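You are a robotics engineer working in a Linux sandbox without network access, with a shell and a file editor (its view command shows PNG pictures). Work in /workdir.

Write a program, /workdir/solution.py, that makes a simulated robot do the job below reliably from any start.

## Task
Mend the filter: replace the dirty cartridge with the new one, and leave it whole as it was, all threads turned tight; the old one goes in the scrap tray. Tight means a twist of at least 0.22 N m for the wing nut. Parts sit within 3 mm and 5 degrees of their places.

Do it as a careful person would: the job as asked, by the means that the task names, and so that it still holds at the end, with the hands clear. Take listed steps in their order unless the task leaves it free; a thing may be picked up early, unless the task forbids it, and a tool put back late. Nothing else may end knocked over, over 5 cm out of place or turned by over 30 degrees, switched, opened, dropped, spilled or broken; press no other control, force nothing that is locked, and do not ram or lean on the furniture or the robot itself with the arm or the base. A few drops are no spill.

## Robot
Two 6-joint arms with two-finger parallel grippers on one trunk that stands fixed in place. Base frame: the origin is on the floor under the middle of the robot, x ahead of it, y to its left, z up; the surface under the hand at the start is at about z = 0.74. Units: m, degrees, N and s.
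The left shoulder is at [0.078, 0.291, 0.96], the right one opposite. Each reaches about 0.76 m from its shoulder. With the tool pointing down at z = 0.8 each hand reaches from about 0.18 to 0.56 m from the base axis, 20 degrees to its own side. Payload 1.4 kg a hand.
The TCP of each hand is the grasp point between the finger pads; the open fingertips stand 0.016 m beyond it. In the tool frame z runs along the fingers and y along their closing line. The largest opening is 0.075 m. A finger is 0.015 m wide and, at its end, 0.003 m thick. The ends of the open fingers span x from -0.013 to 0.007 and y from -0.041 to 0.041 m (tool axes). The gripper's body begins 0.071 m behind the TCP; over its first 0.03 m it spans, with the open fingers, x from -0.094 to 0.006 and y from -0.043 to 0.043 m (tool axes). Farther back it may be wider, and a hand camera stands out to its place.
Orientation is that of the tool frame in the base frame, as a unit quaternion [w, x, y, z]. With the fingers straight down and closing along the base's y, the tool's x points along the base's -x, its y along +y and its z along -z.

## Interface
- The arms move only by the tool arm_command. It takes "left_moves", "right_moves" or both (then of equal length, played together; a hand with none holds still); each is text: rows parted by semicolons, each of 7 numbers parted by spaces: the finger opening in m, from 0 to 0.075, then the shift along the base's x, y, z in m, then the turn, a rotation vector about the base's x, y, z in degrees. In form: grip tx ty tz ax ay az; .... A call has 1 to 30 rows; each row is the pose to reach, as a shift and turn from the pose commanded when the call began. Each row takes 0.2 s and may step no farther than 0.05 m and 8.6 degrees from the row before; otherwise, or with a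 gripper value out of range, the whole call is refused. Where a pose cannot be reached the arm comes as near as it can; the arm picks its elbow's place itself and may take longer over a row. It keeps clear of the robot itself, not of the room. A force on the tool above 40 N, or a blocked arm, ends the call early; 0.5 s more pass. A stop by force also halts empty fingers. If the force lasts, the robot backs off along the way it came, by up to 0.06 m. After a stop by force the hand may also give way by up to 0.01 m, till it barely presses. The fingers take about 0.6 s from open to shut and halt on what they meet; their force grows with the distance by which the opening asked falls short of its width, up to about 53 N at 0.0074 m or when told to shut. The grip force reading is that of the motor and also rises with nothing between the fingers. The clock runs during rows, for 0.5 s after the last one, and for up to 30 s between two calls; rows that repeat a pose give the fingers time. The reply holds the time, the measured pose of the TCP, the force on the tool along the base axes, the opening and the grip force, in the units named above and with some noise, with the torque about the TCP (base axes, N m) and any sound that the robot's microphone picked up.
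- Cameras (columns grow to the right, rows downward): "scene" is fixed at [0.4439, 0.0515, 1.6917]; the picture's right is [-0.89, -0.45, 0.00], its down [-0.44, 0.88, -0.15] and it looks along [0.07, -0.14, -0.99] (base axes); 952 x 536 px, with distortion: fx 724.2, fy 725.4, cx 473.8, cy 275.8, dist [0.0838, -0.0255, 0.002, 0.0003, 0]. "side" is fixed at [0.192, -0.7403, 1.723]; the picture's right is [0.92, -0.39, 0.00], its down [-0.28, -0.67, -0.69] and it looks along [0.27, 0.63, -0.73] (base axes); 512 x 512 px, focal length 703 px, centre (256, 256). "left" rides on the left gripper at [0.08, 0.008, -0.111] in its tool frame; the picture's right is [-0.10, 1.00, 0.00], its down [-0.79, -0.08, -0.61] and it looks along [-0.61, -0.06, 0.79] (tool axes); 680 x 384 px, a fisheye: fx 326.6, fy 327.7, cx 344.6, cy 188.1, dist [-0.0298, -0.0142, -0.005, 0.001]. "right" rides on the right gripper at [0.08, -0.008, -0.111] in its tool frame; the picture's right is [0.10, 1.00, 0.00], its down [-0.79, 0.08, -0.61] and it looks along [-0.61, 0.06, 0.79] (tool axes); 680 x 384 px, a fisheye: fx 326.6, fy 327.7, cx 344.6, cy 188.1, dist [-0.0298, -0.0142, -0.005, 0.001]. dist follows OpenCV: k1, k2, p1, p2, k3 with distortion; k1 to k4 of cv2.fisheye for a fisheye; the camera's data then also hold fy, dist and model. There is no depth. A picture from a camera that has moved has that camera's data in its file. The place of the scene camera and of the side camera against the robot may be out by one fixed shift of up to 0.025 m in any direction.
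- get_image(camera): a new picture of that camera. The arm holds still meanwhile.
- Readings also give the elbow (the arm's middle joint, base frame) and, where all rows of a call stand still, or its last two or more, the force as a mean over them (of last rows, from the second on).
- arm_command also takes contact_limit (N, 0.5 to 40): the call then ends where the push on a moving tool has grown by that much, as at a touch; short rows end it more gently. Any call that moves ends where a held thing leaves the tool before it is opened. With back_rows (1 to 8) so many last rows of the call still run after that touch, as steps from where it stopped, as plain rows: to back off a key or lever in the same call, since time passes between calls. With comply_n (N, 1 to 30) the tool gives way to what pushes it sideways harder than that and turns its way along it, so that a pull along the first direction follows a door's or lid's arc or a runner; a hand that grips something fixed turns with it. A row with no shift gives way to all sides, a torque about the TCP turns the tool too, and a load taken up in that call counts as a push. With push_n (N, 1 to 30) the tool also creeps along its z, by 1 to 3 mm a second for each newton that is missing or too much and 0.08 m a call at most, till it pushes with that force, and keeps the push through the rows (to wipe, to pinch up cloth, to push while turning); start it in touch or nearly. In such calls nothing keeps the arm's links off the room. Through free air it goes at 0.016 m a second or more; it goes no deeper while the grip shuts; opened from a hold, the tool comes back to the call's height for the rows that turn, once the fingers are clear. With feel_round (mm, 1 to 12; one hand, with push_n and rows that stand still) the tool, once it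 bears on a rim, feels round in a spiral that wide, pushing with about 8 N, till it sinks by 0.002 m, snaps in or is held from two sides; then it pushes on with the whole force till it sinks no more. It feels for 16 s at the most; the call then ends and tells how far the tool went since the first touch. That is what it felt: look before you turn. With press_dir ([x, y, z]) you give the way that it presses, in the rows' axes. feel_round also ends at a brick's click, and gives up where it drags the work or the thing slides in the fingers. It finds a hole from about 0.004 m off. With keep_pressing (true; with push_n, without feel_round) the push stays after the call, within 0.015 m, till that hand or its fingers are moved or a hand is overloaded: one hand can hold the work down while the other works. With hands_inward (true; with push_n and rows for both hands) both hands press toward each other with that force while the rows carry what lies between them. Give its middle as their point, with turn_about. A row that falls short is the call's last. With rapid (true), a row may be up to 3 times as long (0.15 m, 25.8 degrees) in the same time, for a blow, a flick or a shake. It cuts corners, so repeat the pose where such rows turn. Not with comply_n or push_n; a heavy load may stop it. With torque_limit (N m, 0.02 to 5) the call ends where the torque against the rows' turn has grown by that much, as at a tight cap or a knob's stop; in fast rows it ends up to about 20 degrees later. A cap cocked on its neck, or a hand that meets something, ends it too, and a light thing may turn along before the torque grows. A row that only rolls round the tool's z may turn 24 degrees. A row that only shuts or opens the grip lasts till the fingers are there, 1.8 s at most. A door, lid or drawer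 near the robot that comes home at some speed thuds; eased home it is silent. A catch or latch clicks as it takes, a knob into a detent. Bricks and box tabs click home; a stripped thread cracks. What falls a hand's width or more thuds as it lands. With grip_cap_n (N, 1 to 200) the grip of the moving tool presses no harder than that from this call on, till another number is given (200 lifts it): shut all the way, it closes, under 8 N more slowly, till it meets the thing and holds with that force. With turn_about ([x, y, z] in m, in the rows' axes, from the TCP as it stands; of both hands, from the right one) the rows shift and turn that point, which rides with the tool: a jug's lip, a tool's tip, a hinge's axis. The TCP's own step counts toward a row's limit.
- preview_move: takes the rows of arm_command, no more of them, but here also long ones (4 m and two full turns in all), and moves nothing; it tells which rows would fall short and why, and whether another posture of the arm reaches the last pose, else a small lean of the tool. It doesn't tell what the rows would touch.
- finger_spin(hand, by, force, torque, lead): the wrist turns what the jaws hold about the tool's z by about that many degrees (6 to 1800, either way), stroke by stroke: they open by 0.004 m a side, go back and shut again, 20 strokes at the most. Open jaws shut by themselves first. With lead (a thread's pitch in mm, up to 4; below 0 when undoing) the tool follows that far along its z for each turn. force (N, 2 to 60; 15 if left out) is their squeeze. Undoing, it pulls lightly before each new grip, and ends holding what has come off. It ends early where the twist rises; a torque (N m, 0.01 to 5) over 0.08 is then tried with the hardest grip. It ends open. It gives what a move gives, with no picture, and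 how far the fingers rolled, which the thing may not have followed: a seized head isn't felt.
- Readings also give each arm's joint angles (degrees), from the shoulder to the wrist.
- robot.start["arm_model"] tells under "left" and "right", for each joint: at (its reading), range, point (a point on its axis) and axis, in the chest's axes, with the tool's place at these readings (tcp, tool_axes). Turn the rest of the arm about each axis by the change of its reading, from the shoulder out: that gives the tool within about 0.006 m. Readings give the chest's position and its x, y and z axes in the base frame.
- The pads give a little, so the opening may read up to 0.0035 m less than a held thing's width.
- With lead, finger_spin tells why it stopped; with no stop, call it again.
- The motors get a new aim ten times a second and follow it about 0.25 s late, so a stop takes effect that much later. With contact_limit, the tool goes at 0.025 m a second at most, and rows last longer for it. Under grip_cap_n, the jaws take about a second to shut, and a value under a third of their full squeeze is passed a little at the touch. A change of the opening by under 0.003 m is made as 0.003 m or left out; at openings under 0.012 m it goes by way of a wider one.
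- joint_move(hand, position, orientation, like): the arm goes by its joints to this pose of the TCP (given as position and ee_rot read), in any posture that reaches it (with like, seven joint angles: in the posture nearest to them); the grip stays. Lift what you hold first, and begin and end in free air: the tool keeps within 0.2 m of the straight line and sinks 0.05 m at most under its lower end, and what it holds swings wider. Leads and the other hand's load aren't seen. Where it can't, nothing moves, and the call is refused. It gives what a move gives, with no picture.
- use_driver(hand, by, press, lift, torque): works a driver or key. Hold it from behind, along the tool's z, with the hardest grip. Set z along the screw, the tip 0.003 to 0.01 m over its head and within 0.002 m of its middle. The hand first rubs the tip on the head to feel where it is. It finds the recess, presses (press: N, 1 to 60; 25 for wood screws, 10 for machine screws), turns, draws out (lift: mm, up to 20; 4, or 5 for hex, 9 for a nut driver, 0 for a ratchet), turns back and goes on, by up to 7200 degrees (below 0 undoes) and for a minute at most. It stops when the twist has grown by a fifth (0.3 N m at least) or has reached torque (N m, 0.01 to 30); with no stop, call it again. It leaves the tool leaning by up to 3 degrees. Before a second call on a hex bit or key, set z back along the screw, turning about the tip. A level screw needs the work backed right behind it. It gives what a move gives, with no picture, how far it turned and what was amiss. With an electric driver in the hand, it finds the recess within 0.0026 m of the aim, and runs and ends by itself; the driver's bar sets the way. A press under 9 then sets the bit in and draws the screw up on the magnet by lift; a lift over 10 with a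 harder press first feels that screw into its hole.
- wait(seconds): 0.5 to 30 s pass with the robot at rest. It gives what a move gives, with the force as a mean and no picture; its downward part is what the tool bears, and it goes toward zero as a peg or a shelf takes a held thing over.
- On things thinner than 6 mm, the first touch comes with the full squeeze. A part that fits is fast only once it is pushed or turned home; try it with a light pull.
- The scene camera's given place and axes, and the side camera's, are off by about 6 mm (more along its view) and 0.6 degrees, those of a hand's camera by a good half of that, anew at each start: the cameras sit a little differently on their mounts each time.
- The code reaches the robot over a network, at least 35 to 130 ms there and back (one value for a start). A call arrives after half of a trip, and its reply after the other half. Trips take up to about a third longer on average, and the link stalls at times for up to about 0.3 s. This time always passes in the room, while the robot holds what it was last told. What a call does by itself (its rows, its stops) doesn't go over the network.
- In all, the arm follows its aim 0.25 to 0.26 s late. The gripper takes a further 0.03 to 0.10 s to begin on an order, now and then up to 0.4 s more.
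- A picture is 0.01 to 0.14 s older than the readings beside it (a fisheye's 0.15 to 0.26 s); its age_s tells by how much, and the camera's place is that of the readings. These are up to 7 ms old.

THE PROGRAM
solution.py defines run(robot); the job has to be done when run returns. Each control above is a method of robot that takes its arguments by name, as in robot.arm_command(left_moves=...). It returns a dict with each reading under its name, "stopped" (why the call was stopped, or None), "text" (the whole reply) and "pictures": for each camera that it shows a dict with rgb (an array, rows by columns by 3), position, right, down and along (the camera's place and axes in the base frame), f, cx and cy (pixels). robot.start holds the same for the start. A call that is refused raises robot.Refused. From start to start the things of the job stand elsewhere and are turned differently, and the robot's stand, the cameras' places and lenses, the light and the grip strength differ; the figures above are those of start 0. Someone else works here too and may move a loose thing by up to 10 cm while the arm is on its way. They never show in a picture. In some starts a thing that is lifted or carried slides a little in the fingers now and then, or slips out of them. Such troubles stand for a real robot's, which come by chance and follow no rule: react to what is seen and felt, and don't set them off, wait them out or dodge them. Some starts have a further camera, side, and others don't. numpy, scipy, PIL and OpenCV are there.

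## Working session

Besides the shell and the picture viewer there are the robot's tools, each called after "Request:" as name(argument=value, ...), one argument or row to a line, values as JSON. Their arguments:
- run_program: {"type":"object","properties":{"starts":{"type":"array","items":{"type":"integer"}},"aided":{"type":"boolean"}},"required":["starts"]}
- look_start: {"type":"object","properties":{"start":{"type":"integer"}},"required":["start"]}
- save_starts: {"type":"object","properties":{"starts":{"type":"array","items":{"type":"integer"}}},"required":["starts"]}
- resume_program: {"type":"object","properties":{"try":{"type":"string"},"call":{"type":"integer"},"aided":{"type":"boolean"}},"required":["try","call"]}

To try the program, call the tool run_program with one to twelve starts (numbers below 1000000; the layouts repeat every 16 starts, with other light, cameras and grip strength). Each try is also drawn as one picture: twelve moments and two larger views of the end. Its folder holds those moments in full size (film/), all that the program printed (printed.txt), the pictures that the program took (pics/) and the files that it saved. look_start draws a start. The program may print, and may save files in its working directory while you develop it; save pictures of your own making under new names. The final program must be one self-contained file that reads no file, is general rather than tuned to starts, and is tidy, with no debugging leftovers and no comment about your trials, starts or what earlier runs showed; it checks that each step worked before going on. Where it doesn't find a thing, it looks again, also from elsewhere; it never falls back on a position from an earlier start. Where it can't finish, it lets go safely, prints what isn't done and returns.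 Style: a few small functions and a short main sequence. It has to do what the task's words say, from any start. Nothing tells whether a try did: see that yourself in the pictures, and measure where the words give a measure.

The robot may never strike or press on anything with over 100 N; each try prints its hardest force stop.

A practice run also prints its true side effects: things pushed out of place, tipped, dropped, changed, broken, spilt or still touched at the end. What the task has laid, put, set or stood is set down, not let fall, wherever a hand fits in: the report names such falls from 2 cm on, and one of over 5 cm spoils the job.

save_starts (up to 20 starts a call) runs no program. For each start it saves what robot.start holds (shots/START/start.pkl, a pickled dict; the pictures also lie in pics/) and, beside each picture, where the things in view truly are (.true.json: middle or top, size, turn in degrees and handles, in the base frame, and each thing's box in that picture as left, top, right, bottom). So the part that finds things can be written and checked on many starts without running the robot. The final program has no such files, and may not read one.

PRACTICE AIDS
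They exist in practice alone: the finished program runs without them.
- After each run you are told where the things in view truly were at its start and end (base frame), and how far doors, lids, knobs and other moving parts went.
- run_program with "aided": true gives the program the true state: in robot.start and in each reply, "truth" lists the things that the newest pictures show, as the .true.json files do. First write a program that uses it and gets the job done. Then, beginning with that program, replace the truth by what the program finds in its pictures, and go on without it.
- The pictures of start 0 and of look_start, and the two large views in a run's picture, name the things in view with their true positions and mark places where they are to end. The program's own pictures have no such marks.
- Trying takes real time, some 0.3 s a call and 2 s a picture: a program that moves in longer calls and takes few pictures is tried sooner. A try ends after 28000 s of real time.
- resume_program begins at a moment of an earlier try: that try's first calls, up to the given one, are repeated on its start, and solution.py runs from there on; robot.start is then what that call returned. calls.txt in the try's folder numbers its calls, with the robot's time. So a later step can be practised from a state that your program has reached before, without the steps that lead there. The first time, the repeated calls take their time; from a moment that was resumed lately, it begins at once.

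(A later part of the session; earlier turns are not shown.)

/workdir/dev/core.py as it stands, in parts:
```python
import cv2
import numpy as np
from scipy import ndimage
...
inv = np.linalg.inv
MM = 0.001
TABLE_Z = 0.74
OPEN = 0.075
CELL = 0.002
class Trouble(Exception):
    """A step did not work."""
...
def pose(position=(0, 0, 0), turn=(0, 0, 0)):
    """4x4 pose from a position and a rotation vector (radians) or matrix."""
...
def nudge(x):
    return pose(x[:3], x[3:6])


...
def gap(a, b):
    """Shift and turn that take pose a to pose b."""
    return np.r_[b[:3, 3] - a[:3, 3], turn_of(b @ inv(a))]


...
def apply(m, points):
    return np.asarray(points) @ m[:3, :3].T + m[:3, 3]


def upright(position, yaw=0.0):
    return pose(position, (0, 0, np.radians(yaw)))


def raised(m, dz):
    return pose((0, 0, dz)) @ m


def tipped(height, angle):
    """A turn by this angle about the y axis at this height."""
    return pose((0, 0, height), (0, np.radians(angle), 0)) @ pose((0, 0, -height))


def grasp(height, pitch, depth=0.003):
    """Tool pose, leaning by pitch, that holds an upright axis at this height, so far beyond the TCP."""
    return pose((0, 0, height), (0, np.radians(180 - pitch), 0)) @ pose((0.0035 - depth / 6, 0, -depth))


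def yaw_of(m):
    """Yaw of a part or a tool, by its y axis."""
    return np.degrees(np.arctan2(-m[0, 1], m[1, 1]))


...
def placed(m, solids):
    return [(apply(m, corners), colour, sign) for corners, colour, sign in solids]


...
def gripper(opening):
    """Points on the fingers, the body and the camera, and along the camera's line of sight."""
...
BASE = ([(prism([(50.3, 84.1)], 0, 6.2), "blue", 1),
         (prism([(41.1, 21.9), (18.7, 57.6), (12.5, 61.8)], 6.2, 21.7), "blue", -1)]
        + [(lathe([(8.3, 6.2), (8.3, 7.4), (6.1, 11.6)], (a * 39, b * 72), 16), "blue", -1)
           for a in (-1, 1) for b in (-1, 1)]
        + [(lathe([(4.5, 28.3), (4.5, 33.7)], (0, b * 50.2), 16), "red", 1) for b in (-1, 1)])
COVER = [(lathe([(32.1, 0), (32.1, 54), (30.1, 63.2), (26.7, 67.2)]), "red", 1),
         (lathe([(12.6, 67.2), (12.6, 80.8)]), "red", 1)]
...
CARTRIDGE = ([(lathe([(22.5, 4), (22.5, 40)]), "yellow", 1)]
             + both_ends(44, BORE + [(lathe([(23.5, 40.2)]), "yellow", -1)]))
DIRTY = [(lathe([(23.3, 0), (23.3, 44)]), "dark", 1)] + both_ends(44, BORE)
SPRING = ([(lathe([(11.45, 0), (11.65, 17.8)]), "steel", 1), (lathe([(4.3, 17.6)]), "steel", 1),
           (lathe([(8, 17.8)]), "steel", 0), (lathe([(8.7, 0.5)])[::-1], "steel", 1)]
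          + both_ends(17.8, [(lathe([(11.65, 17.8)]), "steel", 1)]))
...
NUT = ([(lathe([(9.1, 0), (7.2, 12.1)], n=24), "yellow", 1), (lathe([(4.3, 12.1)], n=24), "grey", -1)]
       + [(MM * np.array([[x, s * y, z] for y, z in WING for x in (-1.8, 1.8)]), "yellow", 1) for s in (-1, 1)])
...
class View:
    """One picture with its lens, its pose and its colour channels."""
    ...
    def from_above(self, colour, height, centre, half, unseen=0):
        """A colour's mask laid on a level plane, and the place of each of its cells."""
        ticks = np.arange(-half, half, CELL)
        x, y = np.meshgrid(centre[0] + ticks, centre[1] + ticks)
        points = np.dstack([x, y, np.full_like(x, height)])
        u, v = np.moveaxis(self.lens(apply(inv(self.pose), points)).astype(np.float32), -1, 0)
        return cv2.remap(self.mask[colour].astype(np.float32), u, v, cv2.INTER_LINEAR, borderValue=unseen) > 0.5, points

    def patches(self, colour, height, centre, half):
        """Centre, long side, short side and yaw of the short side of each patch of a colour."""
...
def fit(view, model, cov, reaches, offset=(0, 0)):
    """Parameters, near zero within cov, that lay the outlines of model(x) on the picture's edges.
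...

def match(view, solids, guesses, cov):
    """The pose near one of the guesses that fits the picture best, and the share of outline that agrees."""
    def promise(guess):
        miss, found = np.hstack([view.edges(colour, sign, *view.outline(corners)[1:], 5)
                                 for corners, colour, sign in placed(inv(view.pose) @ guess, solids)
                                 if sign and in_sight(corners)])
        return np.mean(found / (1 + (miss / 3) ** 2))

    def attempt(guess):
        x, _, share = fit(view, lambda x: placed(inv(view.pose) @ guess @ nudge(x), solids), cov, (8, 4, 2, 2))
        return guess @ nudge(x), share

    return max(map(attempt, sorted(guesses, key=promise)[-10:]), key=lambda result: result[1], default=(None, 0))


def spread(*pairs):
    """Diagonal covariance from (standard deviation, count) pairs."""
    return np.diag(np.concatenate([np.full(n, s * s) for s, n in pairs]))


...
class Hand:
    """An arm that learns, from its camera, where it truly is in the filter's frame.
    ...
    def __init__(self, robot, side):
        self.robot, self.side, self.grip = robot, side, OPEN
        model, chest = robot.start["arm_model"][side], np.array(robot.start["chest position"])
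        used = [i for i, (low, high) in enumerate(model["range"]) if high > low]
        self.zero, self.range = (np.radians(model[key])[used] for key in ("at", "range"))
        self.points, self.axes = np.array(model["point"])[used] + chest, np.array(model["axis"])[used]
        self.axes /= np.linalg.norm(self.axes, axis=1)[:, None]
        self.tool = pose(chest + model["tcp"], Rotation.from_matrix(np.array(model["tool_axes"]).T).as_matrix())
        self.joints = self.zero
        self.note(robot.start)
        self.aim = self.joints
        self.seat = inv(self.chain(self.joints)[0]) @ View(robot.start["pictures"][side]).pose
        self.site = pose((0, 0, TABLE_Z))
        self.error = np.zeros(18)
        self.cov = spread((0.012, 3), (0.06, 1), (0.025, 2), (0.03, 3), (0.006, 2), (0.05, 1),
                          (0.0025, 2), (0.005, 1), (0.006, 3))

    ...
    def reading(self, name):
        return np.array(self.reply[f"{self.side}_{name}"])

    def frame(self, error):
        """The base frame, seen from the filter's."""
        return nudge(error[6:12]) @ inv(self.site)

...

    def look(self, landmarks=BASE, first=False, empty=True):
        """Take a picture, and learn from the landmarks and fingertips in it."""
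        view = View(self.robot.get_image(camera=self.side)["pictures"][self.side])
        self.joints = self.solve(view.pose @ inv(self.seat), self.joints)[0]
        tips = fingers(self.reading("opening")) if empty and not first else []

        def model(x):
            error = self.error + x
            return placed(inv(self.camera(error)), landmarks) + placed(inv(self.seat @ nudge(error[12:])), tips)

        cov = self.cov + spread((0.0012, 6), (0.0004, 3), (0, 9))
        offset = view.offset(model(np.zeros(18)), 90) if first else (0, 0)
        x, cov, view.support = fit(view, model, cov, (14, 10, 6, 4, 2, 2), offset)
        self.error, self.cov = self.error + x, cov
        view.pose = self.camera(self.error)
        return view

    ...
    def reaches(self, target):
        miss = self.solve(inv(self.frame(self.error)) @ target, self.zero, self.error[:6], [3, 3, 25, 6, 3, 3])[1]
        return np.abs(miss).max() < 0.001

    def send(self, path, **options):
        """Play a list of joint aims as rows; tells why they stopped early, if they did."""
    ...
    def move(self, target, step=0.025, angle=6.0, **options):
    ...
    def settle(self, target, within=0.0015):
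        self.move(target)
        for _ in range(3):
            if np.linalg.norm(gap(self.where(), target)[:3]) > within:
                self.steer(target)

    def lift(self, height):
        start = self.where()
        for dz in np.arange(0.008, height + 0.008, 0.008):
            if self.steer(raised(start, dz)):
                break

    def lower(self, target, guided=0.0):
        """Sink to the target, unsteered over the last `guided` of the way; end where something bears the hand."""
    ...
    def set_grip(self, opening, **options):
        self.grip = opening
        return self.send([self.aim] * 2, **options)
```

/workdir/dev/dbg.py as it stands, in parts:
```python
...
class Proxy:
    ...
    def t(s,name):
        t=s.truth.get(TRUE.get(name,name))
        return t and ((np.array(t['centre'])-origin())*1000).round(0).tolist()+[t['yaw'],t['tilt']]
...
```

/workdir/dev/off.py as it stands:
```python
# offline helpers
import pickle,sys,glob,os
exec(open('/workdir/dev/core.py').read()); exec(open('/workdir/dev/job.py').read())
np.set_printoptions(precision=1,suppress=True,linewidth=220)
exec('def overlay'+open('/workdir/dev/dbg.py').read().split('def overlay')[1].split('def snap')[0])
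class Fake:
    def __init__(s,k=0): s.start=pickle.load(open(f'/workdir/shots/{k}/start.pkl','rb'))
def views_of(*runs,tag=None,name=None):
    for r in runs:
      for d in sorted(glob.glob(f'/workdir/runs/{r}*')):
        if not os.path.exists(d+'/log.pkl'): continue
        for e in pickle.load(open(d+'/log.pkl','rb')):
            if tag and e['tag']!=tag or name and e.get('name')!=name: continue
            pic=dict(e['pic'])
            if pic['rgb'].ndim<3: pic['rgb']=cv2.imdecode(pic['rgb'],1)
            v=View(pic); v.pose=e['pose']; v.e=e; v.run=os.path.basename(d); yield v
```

```bash
cd /workdir/dev; cat > job.py <<'E'


# ---------------------------------------------------------------- parts

STUD_TIP = 0.126
CLEAR = 0.142
SWING = 70
BACK_EDGE = 0.15


class Part:
    """A part, and where it was last seen. Sizes are given in mm.

    size: its width between the fingers, its thickness and its height
    holds: how far above its foot it is gripped, standing and lying
    levels: the height of its foot when it is fitted, and where the stud begins to guide it
    least: the share of its outline that a picture has to show
    """

    def __init__(self, name, solids, size, holds, levels, least, pitch=28, reversible=False):
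        self.name, self.solids, self.least, self.pitch, self.reversible = name, solids, least, pitch, reversible
        self.width, self.thickness, self.height = MM * np.array(size)
        self.hold, self.waist, self.seat, self.entry = MM * np.array(holds + levels)
        self.winged = self.thickness < self.width
        self.at, self.in_hand, self.home = upright((0, 0, self.seat)), None, None
        self.others, self.tries, self.placed = [], 0, False

    def middle(self):
        return apply(self.at, (0, 0, self.height / 2))

    def resting(self, place, yaw, tip=0):
        """Its pose with its middle over a place: upright, or tipped by 90 or 180 degrees."""
        rise = (self.thickness - self.height) / 2 if tip % 180 else 0
        return upright(np.add(place, (0, 0, rise)), yaw) @ tipped(self.height / 2, tip)


def standing(at):
    return at[2, 2] > 0.85


def lying(at):
    return abs(at[2, 2]) <= 0.85


def on_stud(at):
    return np.linalg.norm(at[:2, 3]) < 0.012 and at[2, 3] > 0.02 and standing(at)


def on_plate(place):
    return abs(place[0]) < 0.06 and abs(place[1]) < 0.095


# ---------------------------------------------------------------- moving about

def room(tool, part):
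    """How far the gripper, open for this part, keeps from the filter, the other parts and the table's back."""
    points = apply(tool, gripper(min(part.width + 0.02, OPEN)))
    posts = [(0, 0, 0.012, STUD_TIP), (0, 0, 0.045, 0.03), (0, 0.05, 0.012, 0.034), (0, -0.05, 0.012, 0.034)]
    posts += [(*other.middle()[:2], other.width * (0.75 if lying(other.at) else 0.5),
               other.middle()[2] + other.height / 2) for other in part.others]
    gaps = [np.maximum(np.linalg.norm(points[:, :2] - (x, y), axis=1) - radius, points[:, 2] - top).min()
            for x, y, radius, top in posts]
    return min(*gaps, BACK_EDGE - points[:, 0].max()) if points[:, 2].min() > -0.003 else -1


def choose(hand, part, tools):
    """Index of a tool pose that is within reach and has room; after each failed try, another one."""
    for margin in (0.008, 0, -0.005):
        good = (i for i, tool in enumerate(tools)
                if room(tool, part) > margin and hand.reaches(tool) and hand.reaches(raised(tool, 0.04)))
        if good := list(itertools.islice(good, 1 + part.tries % 4)):
            return good[-1]
    raise Trouble(f"the {hand.side} hand has no room for the {part.name}")


def leaning(hand, least, tool):
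    """The tool pose, given as a function of the pitch, at the least pitch that the hand reaches."""
    for pitch in range(least, 47, 3):
        if hand.reaches(tool(pitch)):
            return tool(pitch)
    raise Trouble(f"the {hand.side} hand does not reach {tool(least)[:3, 3].round(3)}")


def travel(hand, target, below=0.02):
    """Go over everything to the target, with this much hanging below the grasp point."""
    stops = [raised(m, max(CLEAR + below - m[2, 3], 0)) for m in (hand.where(), target)]
    way = gap(*stops)
    if np.linalg.norm(way[:2]) < 0.02 and np.linalg.norm(way[3:5]) < 0.5:
        stops = []
    elif np.linalg.norm(way[3:]) > 1.8:
        halfway = stops[0][:3, 3] + way[:3] / 2
        stops.insert(1, upright(halfway, hand.heading(halfway)) @ grasp(0, 25))
    for stop in stops + [target]:
        if np.linalg.norm(gap(hand.where(), stop)) > 0.004 and (why := hand.move(stop)):
            raise Trouble(why)


def park(hand):
    side = 1 if hand.side == "left" else -1
    travel(hand, hand.frame(hand.error) @ upright((0.32, side * 0.37, TABLE_Z), side * 10) @ grasp(0.27, 10))


def stand_off(hand, place, height=0.19, turn=0.0, least=15):
    """Go to where the hand's camera has a clear view of a place."""
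    def tool(pitch):
        x, _, z = (grasp(height, pitch) @ hand.seat)[:3, 3]
        back = x + (z - place[2]) * np.tan(np.radians(pitch + 22))
        return upright((*place[:2], 0), hand.heading(place) + turn) @ pose((-back, 0, 0)) @ grasp(height, pitch)

    travel(hand, leaning(hand, least, tool))


def tour(hand, place, height):
    """Stand off from a place on several sides, then from every stretch of the table."""
    grid = sorted(itertools.product((-0.17, 0.02), (-0.2, 0, 0.2), [0]), key=lambda p: np.linalg.norm(p - place))
    turns = (0, 55, -55)
    for place, turn in [(place, turn) for turn in turns] + [(p, turn) for turn in turns for p in grid]:
        with contextlib.suppress(Trouble):
            stand_off(hand, place, height, turn)
            yield np.array(place)


# ---------------------------------------------------------------- finding

def find_plate(view):
    """The filter's frame: the nearest blue patch of its plate's size within reach."""
    plates = [upright((*middle, TABLE_Z), yaw)
              for middle, long, short, yaw in view.patches("blue", TABLE_Z + 0.005, (0.45, 0), 0.5)
              if abs(long - 0.17) < 0.015 and abs(short - 0.103) < 0.012 and np.linalg.norm(middle) < 0.68]
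    return min(plates, key=lambda plate: plate[0, 3], default=None)


def spot_tray(view):
    """The middle of the scrap tray's floor, if the whole tray is in the picture."""
    for middle, long, short, _ in view.patches("orange", 0.02, (-0.1, 0), 0.45):
        if 0.135 < long < 0.21 and 0.105 < short < 0.17 and middle[0] < BACK_EDGE:
            return np.array([*middle, 0.004])


def leeway(at):
    """How far a part may truly be from this guess at its pose."""
    if on_stud(at):
        return spread((0.001, 2), (0.003, 1), (0.02, 2), (0.3, 1))
    if on_plate(at[:2, 3]):
        return spread((0.005, 3), (0.15, 2), (0.3, 1))
    if lying(at):
        return spread((0.002, 1), (0.008, 2), (0.3, 1), (0.06, 1), (0.15, 1))
    return spread((0.008, 2), (0.0005, 1), (0.005, 2), (0.3, 1))


def guesses(view, part, near, half):
    """Lists of poses that the part may have near a place: on the stud, and at rest on each patch of its colour."""
    yaws = range(0, 180, 20) if part.winged else [0]
    if np.abs(near[:2]).max() < half:
        yield [upright((0, 0, z), yaw) for z in np.arange(part.seat, part.entry + 0.004, 0.004) for yaw in yaws]
    eye = view.pose[:3, 3]
    shifts = [(*d, 0) for d in itertools.product(np.array([-1, 0, 1]) * part.thickness / 6, repeat=2)]
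    for middle, long, short, _ in view.patches(part.solids[0][1], part.height / 2, near, half):
        if 0.6 * part.width < long < 1.5 * part.width + 2 * part.height and short < 2 * part.width \
                and middle[0] < BACK_EDGE + 0.02:
            ray = (np.array([*middle, part.height / 2]) - eye) / (part.height / 2 - eye[2])
            for tip in (0, 90) if part.reversible else (0, 90, 180):
                half_height = (part.thickness if tip == 90 else part.height) / 2
                yield [part.resting(eye + ray * (ground + half_height - eye[2]) - (0, 0, half_height) + shift, yaw, tip)
                       for ground in ((0.006, 0.022) if on_plate(middle) else (0,)) for shift in shifts
                       for yaw in (range(0, 180 if part.reversible else 360, 20) if tip == 90 else yaws)]


def spot(view, part, near, half):
    """The part's pose in this picture, near a place; None if it is not there."""
    found, share = match(view, part.solids, [part.at], leeway)
    if share < part.least + 0.1:
        rivals = [match(view, part.solids, poses, leeway) for poses in guesses(view, part, near, half)]
        found, share = max([(found, share + 0.08)] + rivals, key=lambda result: result[1])
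    return found if share > part.least else None


def locate(hand, part):
    for place in tour(hand, part.middle(), 0.19 + 0.02 * (part.tries % 3)):
        if (found := spot(hand.look(), part, place, 0.16)) is not None:
            part.at = found
            return
    raise Trouble(f"the {part.name} is not to be seen")


def find_tray(hand, near):
    """Look for the tray from beside it, where a held part does not hide it."""
    for _ in tour(hand, near + (0, np.copysign(0.18, -near[1]), 0), 0.22):
        if (tray := spot_tray(hand.look())) is not None:
            return tray
    raise Trouble("the scrap tray is not to be seen")


def overviews(robot, hands):
    """Pictures of the table with both arms out of the way: from the fixed cameras, then from the hands."""
    for hand in hands:
        park(hand)
    for camera in ("scene", "scene", "side"):
        if camera in robot.start["pictures"]:
            yield View(robot.get_image(camera=camera)["pictures"][camera])
    for hand in hands:
        for place in ((0.5, 0.1, 0), (0.5, -0.1, 0)):
            stand_off(hand, apply(hand.frame(hand.error), place) * [1, 1, 0], 0.27)
            yield View(robot.get_image(camera=hand.side)["pictures"][hand.side])
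        park(hand)


def survey(robot, hands, wishes, new, dirty):
    """Find the filter, the new cartridge and the tray, and near each wished place a bare one to keep a part."""
    for view in overviews(robot, hands):
        if (site := find_plate(view)) is not None:
            break
    else:
        raise Trouble("the filter is not to be seen")
    for hand in hands:
        hand.site = site
    view.pose = inv(site) @ view.pose
    taken, points = view.from_above("busy", 0, (-0.1, 0), 0.3, unseen=1)
    for part, wish in wishes:
        free = ndimage.distance_transform_edt(~ndimage.binary_opening(taken, iterations=2)) * CELL
        cost = np.linalg.norm(points - [*wish, 0], axis=2) + 10 * np.maximum(part.width / 2 + 0.03 - free, 0)
        part.home = points.reshape(-1, 3)[cost.argmin()]
        taken |= np.linalg.norm(points - part.home, axis=2) < part.width / 2 + 0.01
    new.at = upright(new.home)
    if (found := spot(view, new, np.array([-0.1, 0]), 0.4)) is not None and not on_stud(found):
        new.at, new.home = found, found[:3, 3] * [1, 1, 0]
    if (tray := spot_tray(view)) is not None:
        dirty.home = tray


def calibrate(hand, landmarks):
    """Learn the hand's errors from several views of the filter."""
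    least = 15 if hand.side == "left" else 27
    views = [(0.21, 0, 0), (0.17, 0, 9), (0.18, -35, 3), (0.18, 35, 3), (0.16, 0, 9)]
    for attempt in range(3):
        for i, (height, turn, more) in enumerate(views):
            stand_off(hand, (0, 0, 0.03), height + 0.015 * attempt, turn, least + more)
            view = hand.look(landmarks, first=i == 0)
        if view.support > 0.3:
            return
        hand.forget()
    raise Trouble(f"the {hand.side} hand's camera does not make out the filter")


# ---------------------------------------------------------------- handling

def holding(hand, part):
    return abs(hand.reading("opening") - part.width) < 0.004


def held(hand, part):
    return hand.where() @ part.in_hand


def check_hold(hand, part):
    """See how the part lies in the fingers now."""
    if not holding(hand, part):
        raise Trouble(f"the {part.name} is not in the fingers")
    view, tool, solids = hand.look(), hand.where(), placed(part.in_hand, part.solids)
    cov = np.diag(np.square([0.0012, 0.0007, 0.002, 0.02, 0.08, 0.03]))
    slid = [raised(tool, dz) @ pose((dx, 0, 0), (0, tilt, 0))
            for dz in (-0.012, -0.009, -0.006, -0.003, 0, 0.003) for dx in (-0.002, 0, 0.002) for tilt in (-0.2, 0, 0.2)]
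    found, share = match(view, solids, [tool], lambda _: cov)
    found, share = max((found, share + 0.05), match(view, solids, slid, lambda _: cov), key=lambda result: result[1])
    if share > 0.7 * part.least:
        part.in_hand = inv(tool) @ found @ part.in_hand


def grips(hand, part):
    """Tool poses that would hold the part where it is, the handiest first.

    A fallen part is taken aslant, so that a quarter turn of the wrist brings it nearer to upright.
    """
    depth = np.clip(0.025 - 0.72 * part.thickness, 0.003, 0.0125)
    if lying(part.at):
        axis, waist = part.at[:3, 2], apply(part.at, (0, 0, part.waist))
        along = np.degrees(np.arctan2(axis[1], axis[0]))
        tools = [upright(waist, along + flip) @ pose(turn=(roll, 0, 0)) @ grasp(0, pitch, depth)
                 for pitch in (50, -40, 12) for roll in (0, 0.25, -0.25) for flip in (0, 180)]
        return [tool for tool in tools if part.reversible or tool[:3, 2] @ axis < 0.3]
    place = part.middle() - (0, 0, part.height / 2)
    yaws = hand.heading(place) + np.array([0, 30, -30, 60, -60, 90, -90])
    if part.winged:
        yaws = sorted(yaw_of(part.at) + np.array([0, 180]), key=lambda yaw: -np.cos(np.radians(yaw - yaws[0])))
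    holds = ([grasp(part.hold, part.pitch + more) for more in (0, 8, 16, -10)] if standing(part.at)
             else [grasp(part.waist, 50, depth)])
    return [upright(place, yaw) @ hold for hold in holds for yaw in yaws]


def grip_pose(hand, part):
    if on_stud(part.at):
        def tool(pitch):
            return upright((*part.at[:2, 3], CLEAR + 0.01), hand.heading((0, 0))) @ grasp(part.hold, pitch)

        return raised(leaning(hand, part.pitch, tool), part.at[2, 3] - CLEAR - 0.01)
    tools = grips(hand, part)
    return tools[choose(hand, part, tools)]


def grip(hand, part):
    """Close the fingers on the part, after a last look from just above it."""
    tool, middle = grip_pose(hand, part), part.middle()
    hand.set_grip(min(part.width + 0.024, OPEN))
    top = STUD_TIP if on_stud(part.at) else middle[2] + part.height / 2
    travel(hand, raised(tool, top + 0.032 - tool[2, 3]))
    if (found := spot(hand.look(), part, middle, 0.14)) is not None:
        change, part.at = gap(part.at, found), found
    if found is None or np.linalg.norm(part.middle() - middle) > 0.006 or np.linalg.norm(change[3:5]) > 0.4:
        raise Trouble(f"the {part.name} is no longer where it was")
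    turn = change[5] if part.winged or lying(found) else 0
    tool = pose(part.middle(), (0, 0, turn)) @ pose(-middle) @ tool
    hand.lower(tool)
    if gap(tool, hand.where())[2] > 0.004:
        raise Trouble(f"the fingers do not get down beside the {part.name}")
    take(hand, part)
    hand.set_grip(0, grip_cap_n=40)


def take(hand, part):
    """Note the part's pose in the hand, with its y axis along the fingers' closing line."""
    tool = hand.where()
    if part.reversible and tool[:3, 2] @ part.at[:3, 2] > 0:
        part.at = part.at @ tipped(part.height / 2, 180)
    x = np.cross(tool[:3, 1], part.at[:3, 2])
    x /= np.linalg.norm(x)
    part.in_hand = inv(tool) @ pose(part.at[:3, 3], np.c_[x, np.cross(part.at[:3, 2], x), part.at[:3, 2]])
    part.placed = False


def pick(hand, part):
    (unscrew if part.winged and on_stud(part.at) else grip)(hand, part)
    hand.lift(CLEAR - held(hand, part)[2, 3] if on_stud(part.at) else 0.016)
    check_hold(hand, part)


def let_go(hand, part):
    hand.send([hand.joints] * 2)
    part.at, part.in_hand = held(hand, part), None
    hand.set_grip(min(part.width + 0.02, OPEN))
    hand.lift(part.height - part.hold + 0.02)


def set_down(hand, part):
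    """Set the part down at its home: upright if the grip allows it, else lying across the arm's way."""
    turns = [(0, turn) for turn in (0, 30, -30, 60, -60, 90, -90)]
    turns += [(tip, turn) for turn in (90, -90, 60, -60, 0) for tip in (90, -90)]
    rests = [part.resting(part.home + shift, hand.heading(part.home) + turn, tip)
             for tip, turn in turns for shift in ((0, 0, 0), (-0.03, 0, 0))]
    rest = rests[choose(hand, part, [rest @ inv(part.in_hand) for rest in rests])]
    travel(hand, raised(rest, 0.035) @ inv(part.in_hand), max(part.hold, part.height / 2 + 0.02))
    check_hold(hand, part)
    hand.lower(raised(rest, -0.006) @ inv(part.in_hand), 0.008)
    let_go(hand, part)


def put_on_stud(hand, part):
    """Lower the part over the stud; where it catches, lift it a little, look and try beside."""
    yaw = hand.heading((0, 0)) + (50 if part.winged else 0)
    home = part.seat + (0.010 if part.winged else 0.003)

    def tool(z, miss=(0, 0)):
        return upright((*miss, z), yaw) @ inv(part.in_hand)

    travel(hand, tool(CLEAR + 0.005), part.hold)
    check_hold(hand, part)
    if part.entry < 0.1:
        hand.lower(tool(part.entry + 0.02))
        check_hold(hand, part)
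    for miss in 0.0013 * np.array([(0, 0), (0, 0), (1, 0), (0, 1), (-1, 0), (0, -1)]):
        hand.lower(tool(part.seat - 0.005, miss), part.entry - part.seat + 0.006)
        check_hold(hand, part)
        level = held(hand, part)[2, 3]
        if level < max(home, min(part.entry - 0.02, part.seat + 0.009)):
            if part.winged:
                yaw -= 110
                hand.move(tool(level - 0.003), angle=8, torque_limit=0.15)
            return let_go(hand, part)
        hand.settle(tool(max(level, part.entry) + 0.01))
        check_hold(hand, part)
    raise Trouble(f"the {part.name} does not go onto the stud")


def release(hand, part):
    """Empty the hand: set down what it still holds, or note where that fell."""
    if part.in_hand is not None:
        hand.set_grip(0)
        if holding(hand, part):
            hand.lift(CLEAR - held(hand, part)[2, 3])
            set_down(hand, part)
        else:
            part.at, part.in_hand = upright(held(hand, part)[:3, 3] * [1, 1, 0]), None
    if hand.grip == 0:
        hand.set_grip(min(part.width + 0.02, OPEN))


# ---------------------------------------------------------------- the wing nut

def see_nut(hand, nut):
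    """Find the nut's height and yaw on the stud."""
    view = hand.look(BASE + placed(pose((0, 0, 0.03)), COVER))
    poses = [upright((0, 0, nut.at[2, 3] + dz), yaw) for dz in (-0.002, 0, 0.002) for yaw in range(0, 180, 10)]
    found, share = match(view, NUT, poses, lambda _: spread((0.0005, 2), (0.003, 1), (0.01, 2), (0.2, 1)))
    if share < 0.2:
        raise Trouble("the wing nut is not to be seen on the stud")
    nut.at = upright((0, 0, found[2, 3]), yaw_of(found))


def stroke(hand, nut, way, lead=0, **options):
    """Grip the nut as far back as the wrist goes and turn it: way 1 undoes it, -1 does it up.

    The fingers take the wings' tips where those lie within the wrist's swing, and else the hub.
    Returns whether they hold the tips, and why the turn stopped early.
    """
    heading = hand.heading((0, 0))

    def plan():
        slack = (way * (yaw_of(nut.at) - heading) + SWING) % 180
        return heading - way * (SWING - slack % 90 + (lead if slack < 90 else 0)), slack < 90

    def tool(yaw, tips):
        return upright(nut.at[:3, 3], yaw) @ grasp(0.0175 if tips else 0.020, nut.pitch)

    hand.set_grip(0.06)
    travel(hand, raised(tool(*plan()), 0.002))
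    if plan()[1] or lead:
        see_nut(hand, nut)
    start, tips = plan()
    hand.settle(tool(start, tips))
    hand.set_grip(0, grip_cap_n=200 if lead else 40)
    if abs(hand.reading("opening") - (nut.width if tips else 0.017)) > 0.005:
        hand.set_grip(0.06)
        see_nut(hand, nut)
        return False, "missed"
    why = hand.move(tool(start + way * 30 if lead and tips else heading + way * SWING, tips), **options)
    turned = yaw_of(hand.where()) - start
    nut.at = upright(nut.at[:3, 3], yaw_of(nut.at) + (turned if tips else way * max(way * turned - 24, 0)))
    return tips, why


def unscrew(hand, nut):
    """Undo the nut till it is seen to follow a light pull."""
    for i in range(60):
        tips, why = stroke(hand, nut, 1, lead=6 if i < 2 else 0, angle=8)
        if tips and not why and nut.at[2, 3] > nut.seat + 0.006:
            before = hand.where()
            take(hand, nut)
            hand.move(raised(before, 0.008))
            check_hold(hand, nut)
            if held(hand, nut)[2, 3] > nut.at[2, 3] + 0.003:
                return
            hand.move(before)
            nut.in_hand = None
    raise Trouble("the wing nut does not come off")


def screw_down(hand, nut):
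    """Run the nut down to the cover, then turn it till the twist has been reached twice."""
    tight, lead = 0, 0
    for _ in range(70):
        near = nut.at[2, 3] < nut.seat + 0.0015
        _, why = stroke(hand, nut, -1, lead, angle=2 if lead else 4 if near else 8, torque_limit=0.35 if lead else 0.15)
        tight += bool(lead) and "torque" in why
        lead = 6 if near and "torque" in why or lead and tight else 0
        if tight == 2:
            hand.set_grip(0.06)
            see_nut(hand, nut)
            return nut.at[2, 3] < nut.seat + 0.0015
    raise Trouble("the wing nut does not come tight")


# ---------------------------------------------------------------- the job

def persist(hand, part, attempt):
    """Find the part and make the attempt, again and again till it tells that the work is done."""
    part.tries = 0
    for _ in range(12):
        try:
            release(hand, part)
            locate(hand, part)
            if attempt():
                return
        except (Trouble, hand.robot.Refused) as trouble:
            print(f"Trying again: {trouble}.")
            part.tries += 1
    release(hand, part)
    raise Trouble(f"the {part.name} did not get to its place")


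def bring(hand, part, put, there):
    """Pick the part up and put it, till it is seen to be there."""
    def attempt():
        if part.placed and there():
            return True
        pick(hand, part)
        put()
        part.placed = True

    part.placed = False
    persist(hand, part, attempt)


def remove(hand, part):
    bring(hand, part, lambda: set_down(hand, part), lambda: standing(part.at) and not on_stud(part.at))


def scrap(hand, part):
    def put():
        part.home = find_tray(hand, part.home)
        set_down(hand, part)

    bring(hand, part, put, lambda: np.linalg.norm(find_tray(hand, part.home) - part.middle()) < 0.055)


def install(hand, part):
    def put():
        aslant = part.in_hand[2, 2] > -np.cos(np.radians(part.pitch + 20)) or not standing(part.at)
        (set_down if aslant else put_on_stud)(hand, part)

    top = part.seat + (0.010 if part.winged else 0.002)
    bring(hand, part, put, lambda: on_stud(part.at) and part.at[2, 3] < top)


def tighten(hand, nut):
    persist(hand, nut, lambda: (screw_down if on_stud(nut.at) else install)(hand, nut))


def plan(robot, left, right):
    nut = Part("wing nut", NUT, (38.8, 17, 20), (19, 17), (111, 126), least=0.3, pitch=22)
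    cover = Part("cover", COVER, (64.4, 64.4, 81), (53, 45), (30, 66), least=0.35)
    spring = Part("spring", SPRING, (23, 23, 18), (20, 12), (74, 126), least=0.4, pitch=22)
    dirty = Part("dirty cartridge", DIRTY, (46, 46, 44), (30, 22), (30, 37), least=0.4, pitch=34, reversible=True)
    new = Part("new cartridge", CARTRIDGE, (46, 46, 44), (32, 22), (30, 37), least=0.27, reversible=True)
    wishes = [(nut, (-0.115, 0.03)), (spring, (-0.1, -0.045)), (cover, (-0.19, -0.08)),
              (new, (-0.1, 0.13)), (dirty, (-0.1, -0.2))]
    for part, _ in wishes:
        part.others = [other for other, _ in wishes if other is not part]
    return [("find the filter", survey, robot, (left, right), wishes, new, dirty),
            ("sight the left hand", calibrate, left, BASE + placed(cover.at, COVER)),
            ("take off the wing nut", remove, left, nut),
            ("take off the cover", remove, left, cover),
            ("take off the spring", remove, left, spring),
            ("clear the left hand", park, left),
            ("sight the right hand", calibrate, right, BASE),
            ("put the dirty cartridge in the scrap tray", scrap, right, dirty),
            ("clear the right hand", park, right),
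            ("fit the new cartridge", install, left, new),
            ("fit the spring", install, left, spring),
            ("fit the cover", install, left, cover),
            ("fit the wing nut", install, left, nut),
            ("tighten the wing nut", tighten, left, nut)]


def run(robot):
    hands = Hand(robot, "left"), Hand(robot, "right")
    steps = plan(robot, *hands)
    for i, (_, step, *arguments) in enumerate(steps):
        try:
            step(*arguments)
        except (Trouble, robot.Refused) as trouble:
            print(f"Stopped: {trouble}. Not done: {'; '.join(task for task, *_ in steps[i:])}.")
            break
    for hand in hands:
        with contextlib.suppress(Trouble, robot.Refused):
            hand.set_grip(OPEN)
            park(hand)
E
python3 - <<'E'
s=open('/workdir/dev/core.py').read()
def rep(a,b):
    global s
    assert s.count(a)==1,(s.count(a),a)
    s=s.replace(a,b)
rep("import cv2\n","import contextlib\nimport itertools\n\nimport cv2\n")
rep("def match(view, solids, guesses, cov):","def match(view, solids, guesses, leeway):")
rep('''        x, _, share = fit(view, lambda x: placed(inv(view.pose) @ guess @ nudge(x), solids), cov, (8, 4, 2, 2))
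''','''        seen = inv(view.pose) @ guess
        x, _, share = fit(view, lambda x: placed(seen @ nudge(x), solids), leeway(guess), (8, 4, 2, 2))
''')
rep("[-10:]), key=lambda result: result[1], default=(None, 0))","[-6:]), key=lambda result: result[1])")
rep('''        self.error = np.zeros(18)
''','''        self.forget()

    def forget(self):
        self.error = np.zeros(18)
''')
rep("def look(self, landmarks=BASE, first=False, empty=True):","def look(self, landmarks=BASE, first=False):")
rep("if empty and not first else []","if self.grip and not first else []")
open('/workdir/dev/core.py','w').write(s)
E
cat > /tmp/e1.py <<'E'
exec(open('/workdir/dev/off.py').read())
import time,collections
steps=plan(None,None,None); parts={a.name:a for s in steps for a in s if isinstance(a,Part)}
TRUE={'new cartridge':'new cartridge','spring':'filter spring','cover':'finned filter cover','wing nut':'wing nut','dirty cartridge':'dirty cartridge'}
S=collections.defaultdict(list)
for v in views_of('015'):
    e=v.e; p=parts[e['name']]; t=e['truth'].get(TRUE[p.name])
    if e['at'] is None or e['tag']=='nut' or t is None: continue
    o=np.array(e['truth']['scrap']['top'])+[-0.05,0.23,-0.004]; c=np.array(t['centre'])-o
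    if np.linalg.norm(apply(e['at'],(0,0,p.height/2))-c)>0.006: continue
    lw=leeway if e['tag']=='spot' else lambda _: np.diag(np.square([0.002,0.002,0.002,0.05,0.05,0.03]))
    m,s=match(v,p.solids,[e['at']],lw)
    err=(apply(m,(0,0,p.height/2))-c)*1000; d=c-v.pose[:3,3]; d/=np.linalg.norm(d)
    where='table' if np.hypot(*c[:2])>0.02 else 'stud'
    S[p.name,e['tag'],where].append([s*100,err@d])
for k in sorted(S): a=np.array(S[k]); print(k,len(a),'share',np.percentile(a[:,0],[0,10,50,100]),'depth err',a[:,1].mean().round(1),a[:,1].std().round(1))
E
time python3 /tmp/e1.py
```

```text
('cover', 'hold', 'stud') 38 share [43.1 46.3 52.  59.1] depth err 0.6 0.5
('cover', 'hold', 'table') 20 share [46.4 49.1 54.8 62.1] depth err -0.8 0.6
('cover', 'spot', 'stud') 31 share [39.  41.2 59.5 65.9] depth err -0.6 0.5
('cover', 'spot', 'table') 33 share [43.2 47.1 62.4 69.5] depth err -0.4 0.7
('dirty cartridge', 'hold', 'stud') 10 share [54.3 58.7 60.5 64. ] depth err 1.3 0.5
('dirty cartridge', 'hold', 'table') 8 share [53.8 54.1 58.2 59.9] depth err 1.8 1.0
('dirty cartridge', 'spot', 'stud') 22 share [39.7 44.  48.2 59.3] depth err 1.4 0.7
('dirty cartridge', 'spot', 'table') 10 share [52.3 57.4 66.5 74.2] depth err 4.8 0.4
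('new cartridge', 'hold', 'stud') 30 share [30.  33.  38.6 44.3] depth err -0.1 0.8
('new cartridge', 'hold', 'table') 10 share [37.2 37.6 40.3 44. ] depth err -0.8 0.7
('new cartridge', 'spot', 'stud') 10 share [32.  32.2 34.4 38.6] depth err -0.3 0.4
('new cartridge', 'spot', 'table') 20 share [30.8 35.2 42.4 49.1] depth err 0.2 0.5
('spring', 'hold', 'stud') 36 share [31.2 36.9 43.  54.3] depth err 1.3 1.5
('spring', 'hold', 'table') 20 share [35.9 39.6 48.  55.3] depth err -0.4 1.4
('spring', 'spot', 'stud') 29 share [28.1 32.8 41.2 54.3] depth err -1.2 0.8
('spring', 'spot', 'table') 31 share [32.3 42.2 56.3 73.6] depth err 0.1 0.4
('wing nut', 'hold', 'stud') 48 share [48.6 52.3 56.8 64.2] depth err 1.6 0.9
('wing nut', 'hold', 'table') 20 share [49.7 54.1 57.5 62.3] depth err 0.1 0.6
('wing nut', 'spot', 'stud') 20 share [25.7 29.1 36.6 52. ] depth err 1.4 0.3
('wing nut', 'spot', 'table') 29 share [48.1 50.3 60.8 68.9] depth err 0.2 0.3
real	1m4.926s
user	1m4.001s
sys	0m0.850s
```

```bash
cd /workdir/dev; python3 - <<'E'
s=open('off.py').read()
s=s.replace("glob.glob(f'/workdir/runs/{r}*')","glob.glob(f'/workdir/runs/{r[:-1]}' if r[-1]=='/' else f'/workdir/runs/{r}*')")
open('off.py','w').write(s)
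E
time python3 e2.py 015 spring
```

```text
spring n 91 true [ 0.  31.6 36.  48.7 74.4] false [43.6 54.2 57.5 62.3] time 1.6
  false ('015_start12', 316, True) 0.40 0.62 [-17.0, -191.0, 12.0, np.float64(0.0)] [0.0, -0.0, 83.0]
  false ('015_start6', 385, True) 0.60 0.58 [-17.0, -192.0, 12.0, np.float64(-0.0)] [-100.0, -44.0, 9.0]
  false ('015_start8', 250, False) 0.00 0.57 [-13.0, -202.0, 11.0, np.float64(-0.0)] [1000.0, 1000.0, 1000.0]
  false ('015_start11', 324, True) 0.36 0.57 [-15.0, -193.0, 11.0, np.float64(0.0)] [0.0, -0.0, 83.0]
  false ('015_start5', 577, True) 0.66 0.56 [-101.0, -45.0, 9.0, np.float64(-1.0)] [-101.0, -44.0, 9.0]
  false ('015_start11', 578, True) 0.69 0.56 [-100.0, -44.0, 11.0, np.float64(-0.0)] [-101.0, -44.0, 9.0]
  false ('015_start12', 375, True) 0.61 0.56 [-19.0, -188.0, 11.0, np.float64(-0.0)] [-102.0, -45.0, 9.0]
  weak ('015_start5', 606, True) 0.00 0.49 [-165.0, 240.0, 11.0, np.float64(-0.0)] [-142.0, -116.0, 9.0]
  weak ('015_start5', 663, True) 0.00 0.41 [-27.0, 61.0, 35.0, np.float64(0.3)] [-142.0, -116.0, 9.0]
  weak ('015_start5', 660, True) 0.00 0.41 [36.0, -70.0, 18.0, np.float64(0.0)] [-142.0, -116.0, 9.0]
  weak ('015_start12', 316, True) 0.40 0.62 [-17.0, -191.0, 12.0, np.float64(0.0)] [0.0, -0.0, 83.0]
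  weak ('015_start11', 324, True) 0.36 0.57 [-15.0, -193.0, 11.0, np.float64(0.0)] [0.0, -0.0, 83.0]
  weak ('015_start7', 338, True) 0.31 0.50 [-17.0, -190.0, 12.0, np.float64(0.0)] [0.0, -0.0, 83.0]
  weak ('015_start8', 325, True) 0.33 0.51 [-16.0, -192.0, 11.0, np.float64(0.0)] [0.0, -0.0, 83.0]
  weak ('015_start5', 323, True) 0.37 0.50 [-16.0, -193.0, 11.0, np.float64(-0.0)] [0.0, -0.0, 83.0]
  weak ('015_start13', 397, True) 0.44 0.55 [-14.0, -195.0, 12.0, np.float64(-0.0)] [-101.0, -45.0, 9.0]
  weak ('015_start12', 570, True) 0.41 0.49 [-41.0, -67.0, 19.0, np.float64(-0.0)] [-102.0, -45.0, 9.0]
real	1m30.454s
user	2m53.269s
sys	0m1.025s
```

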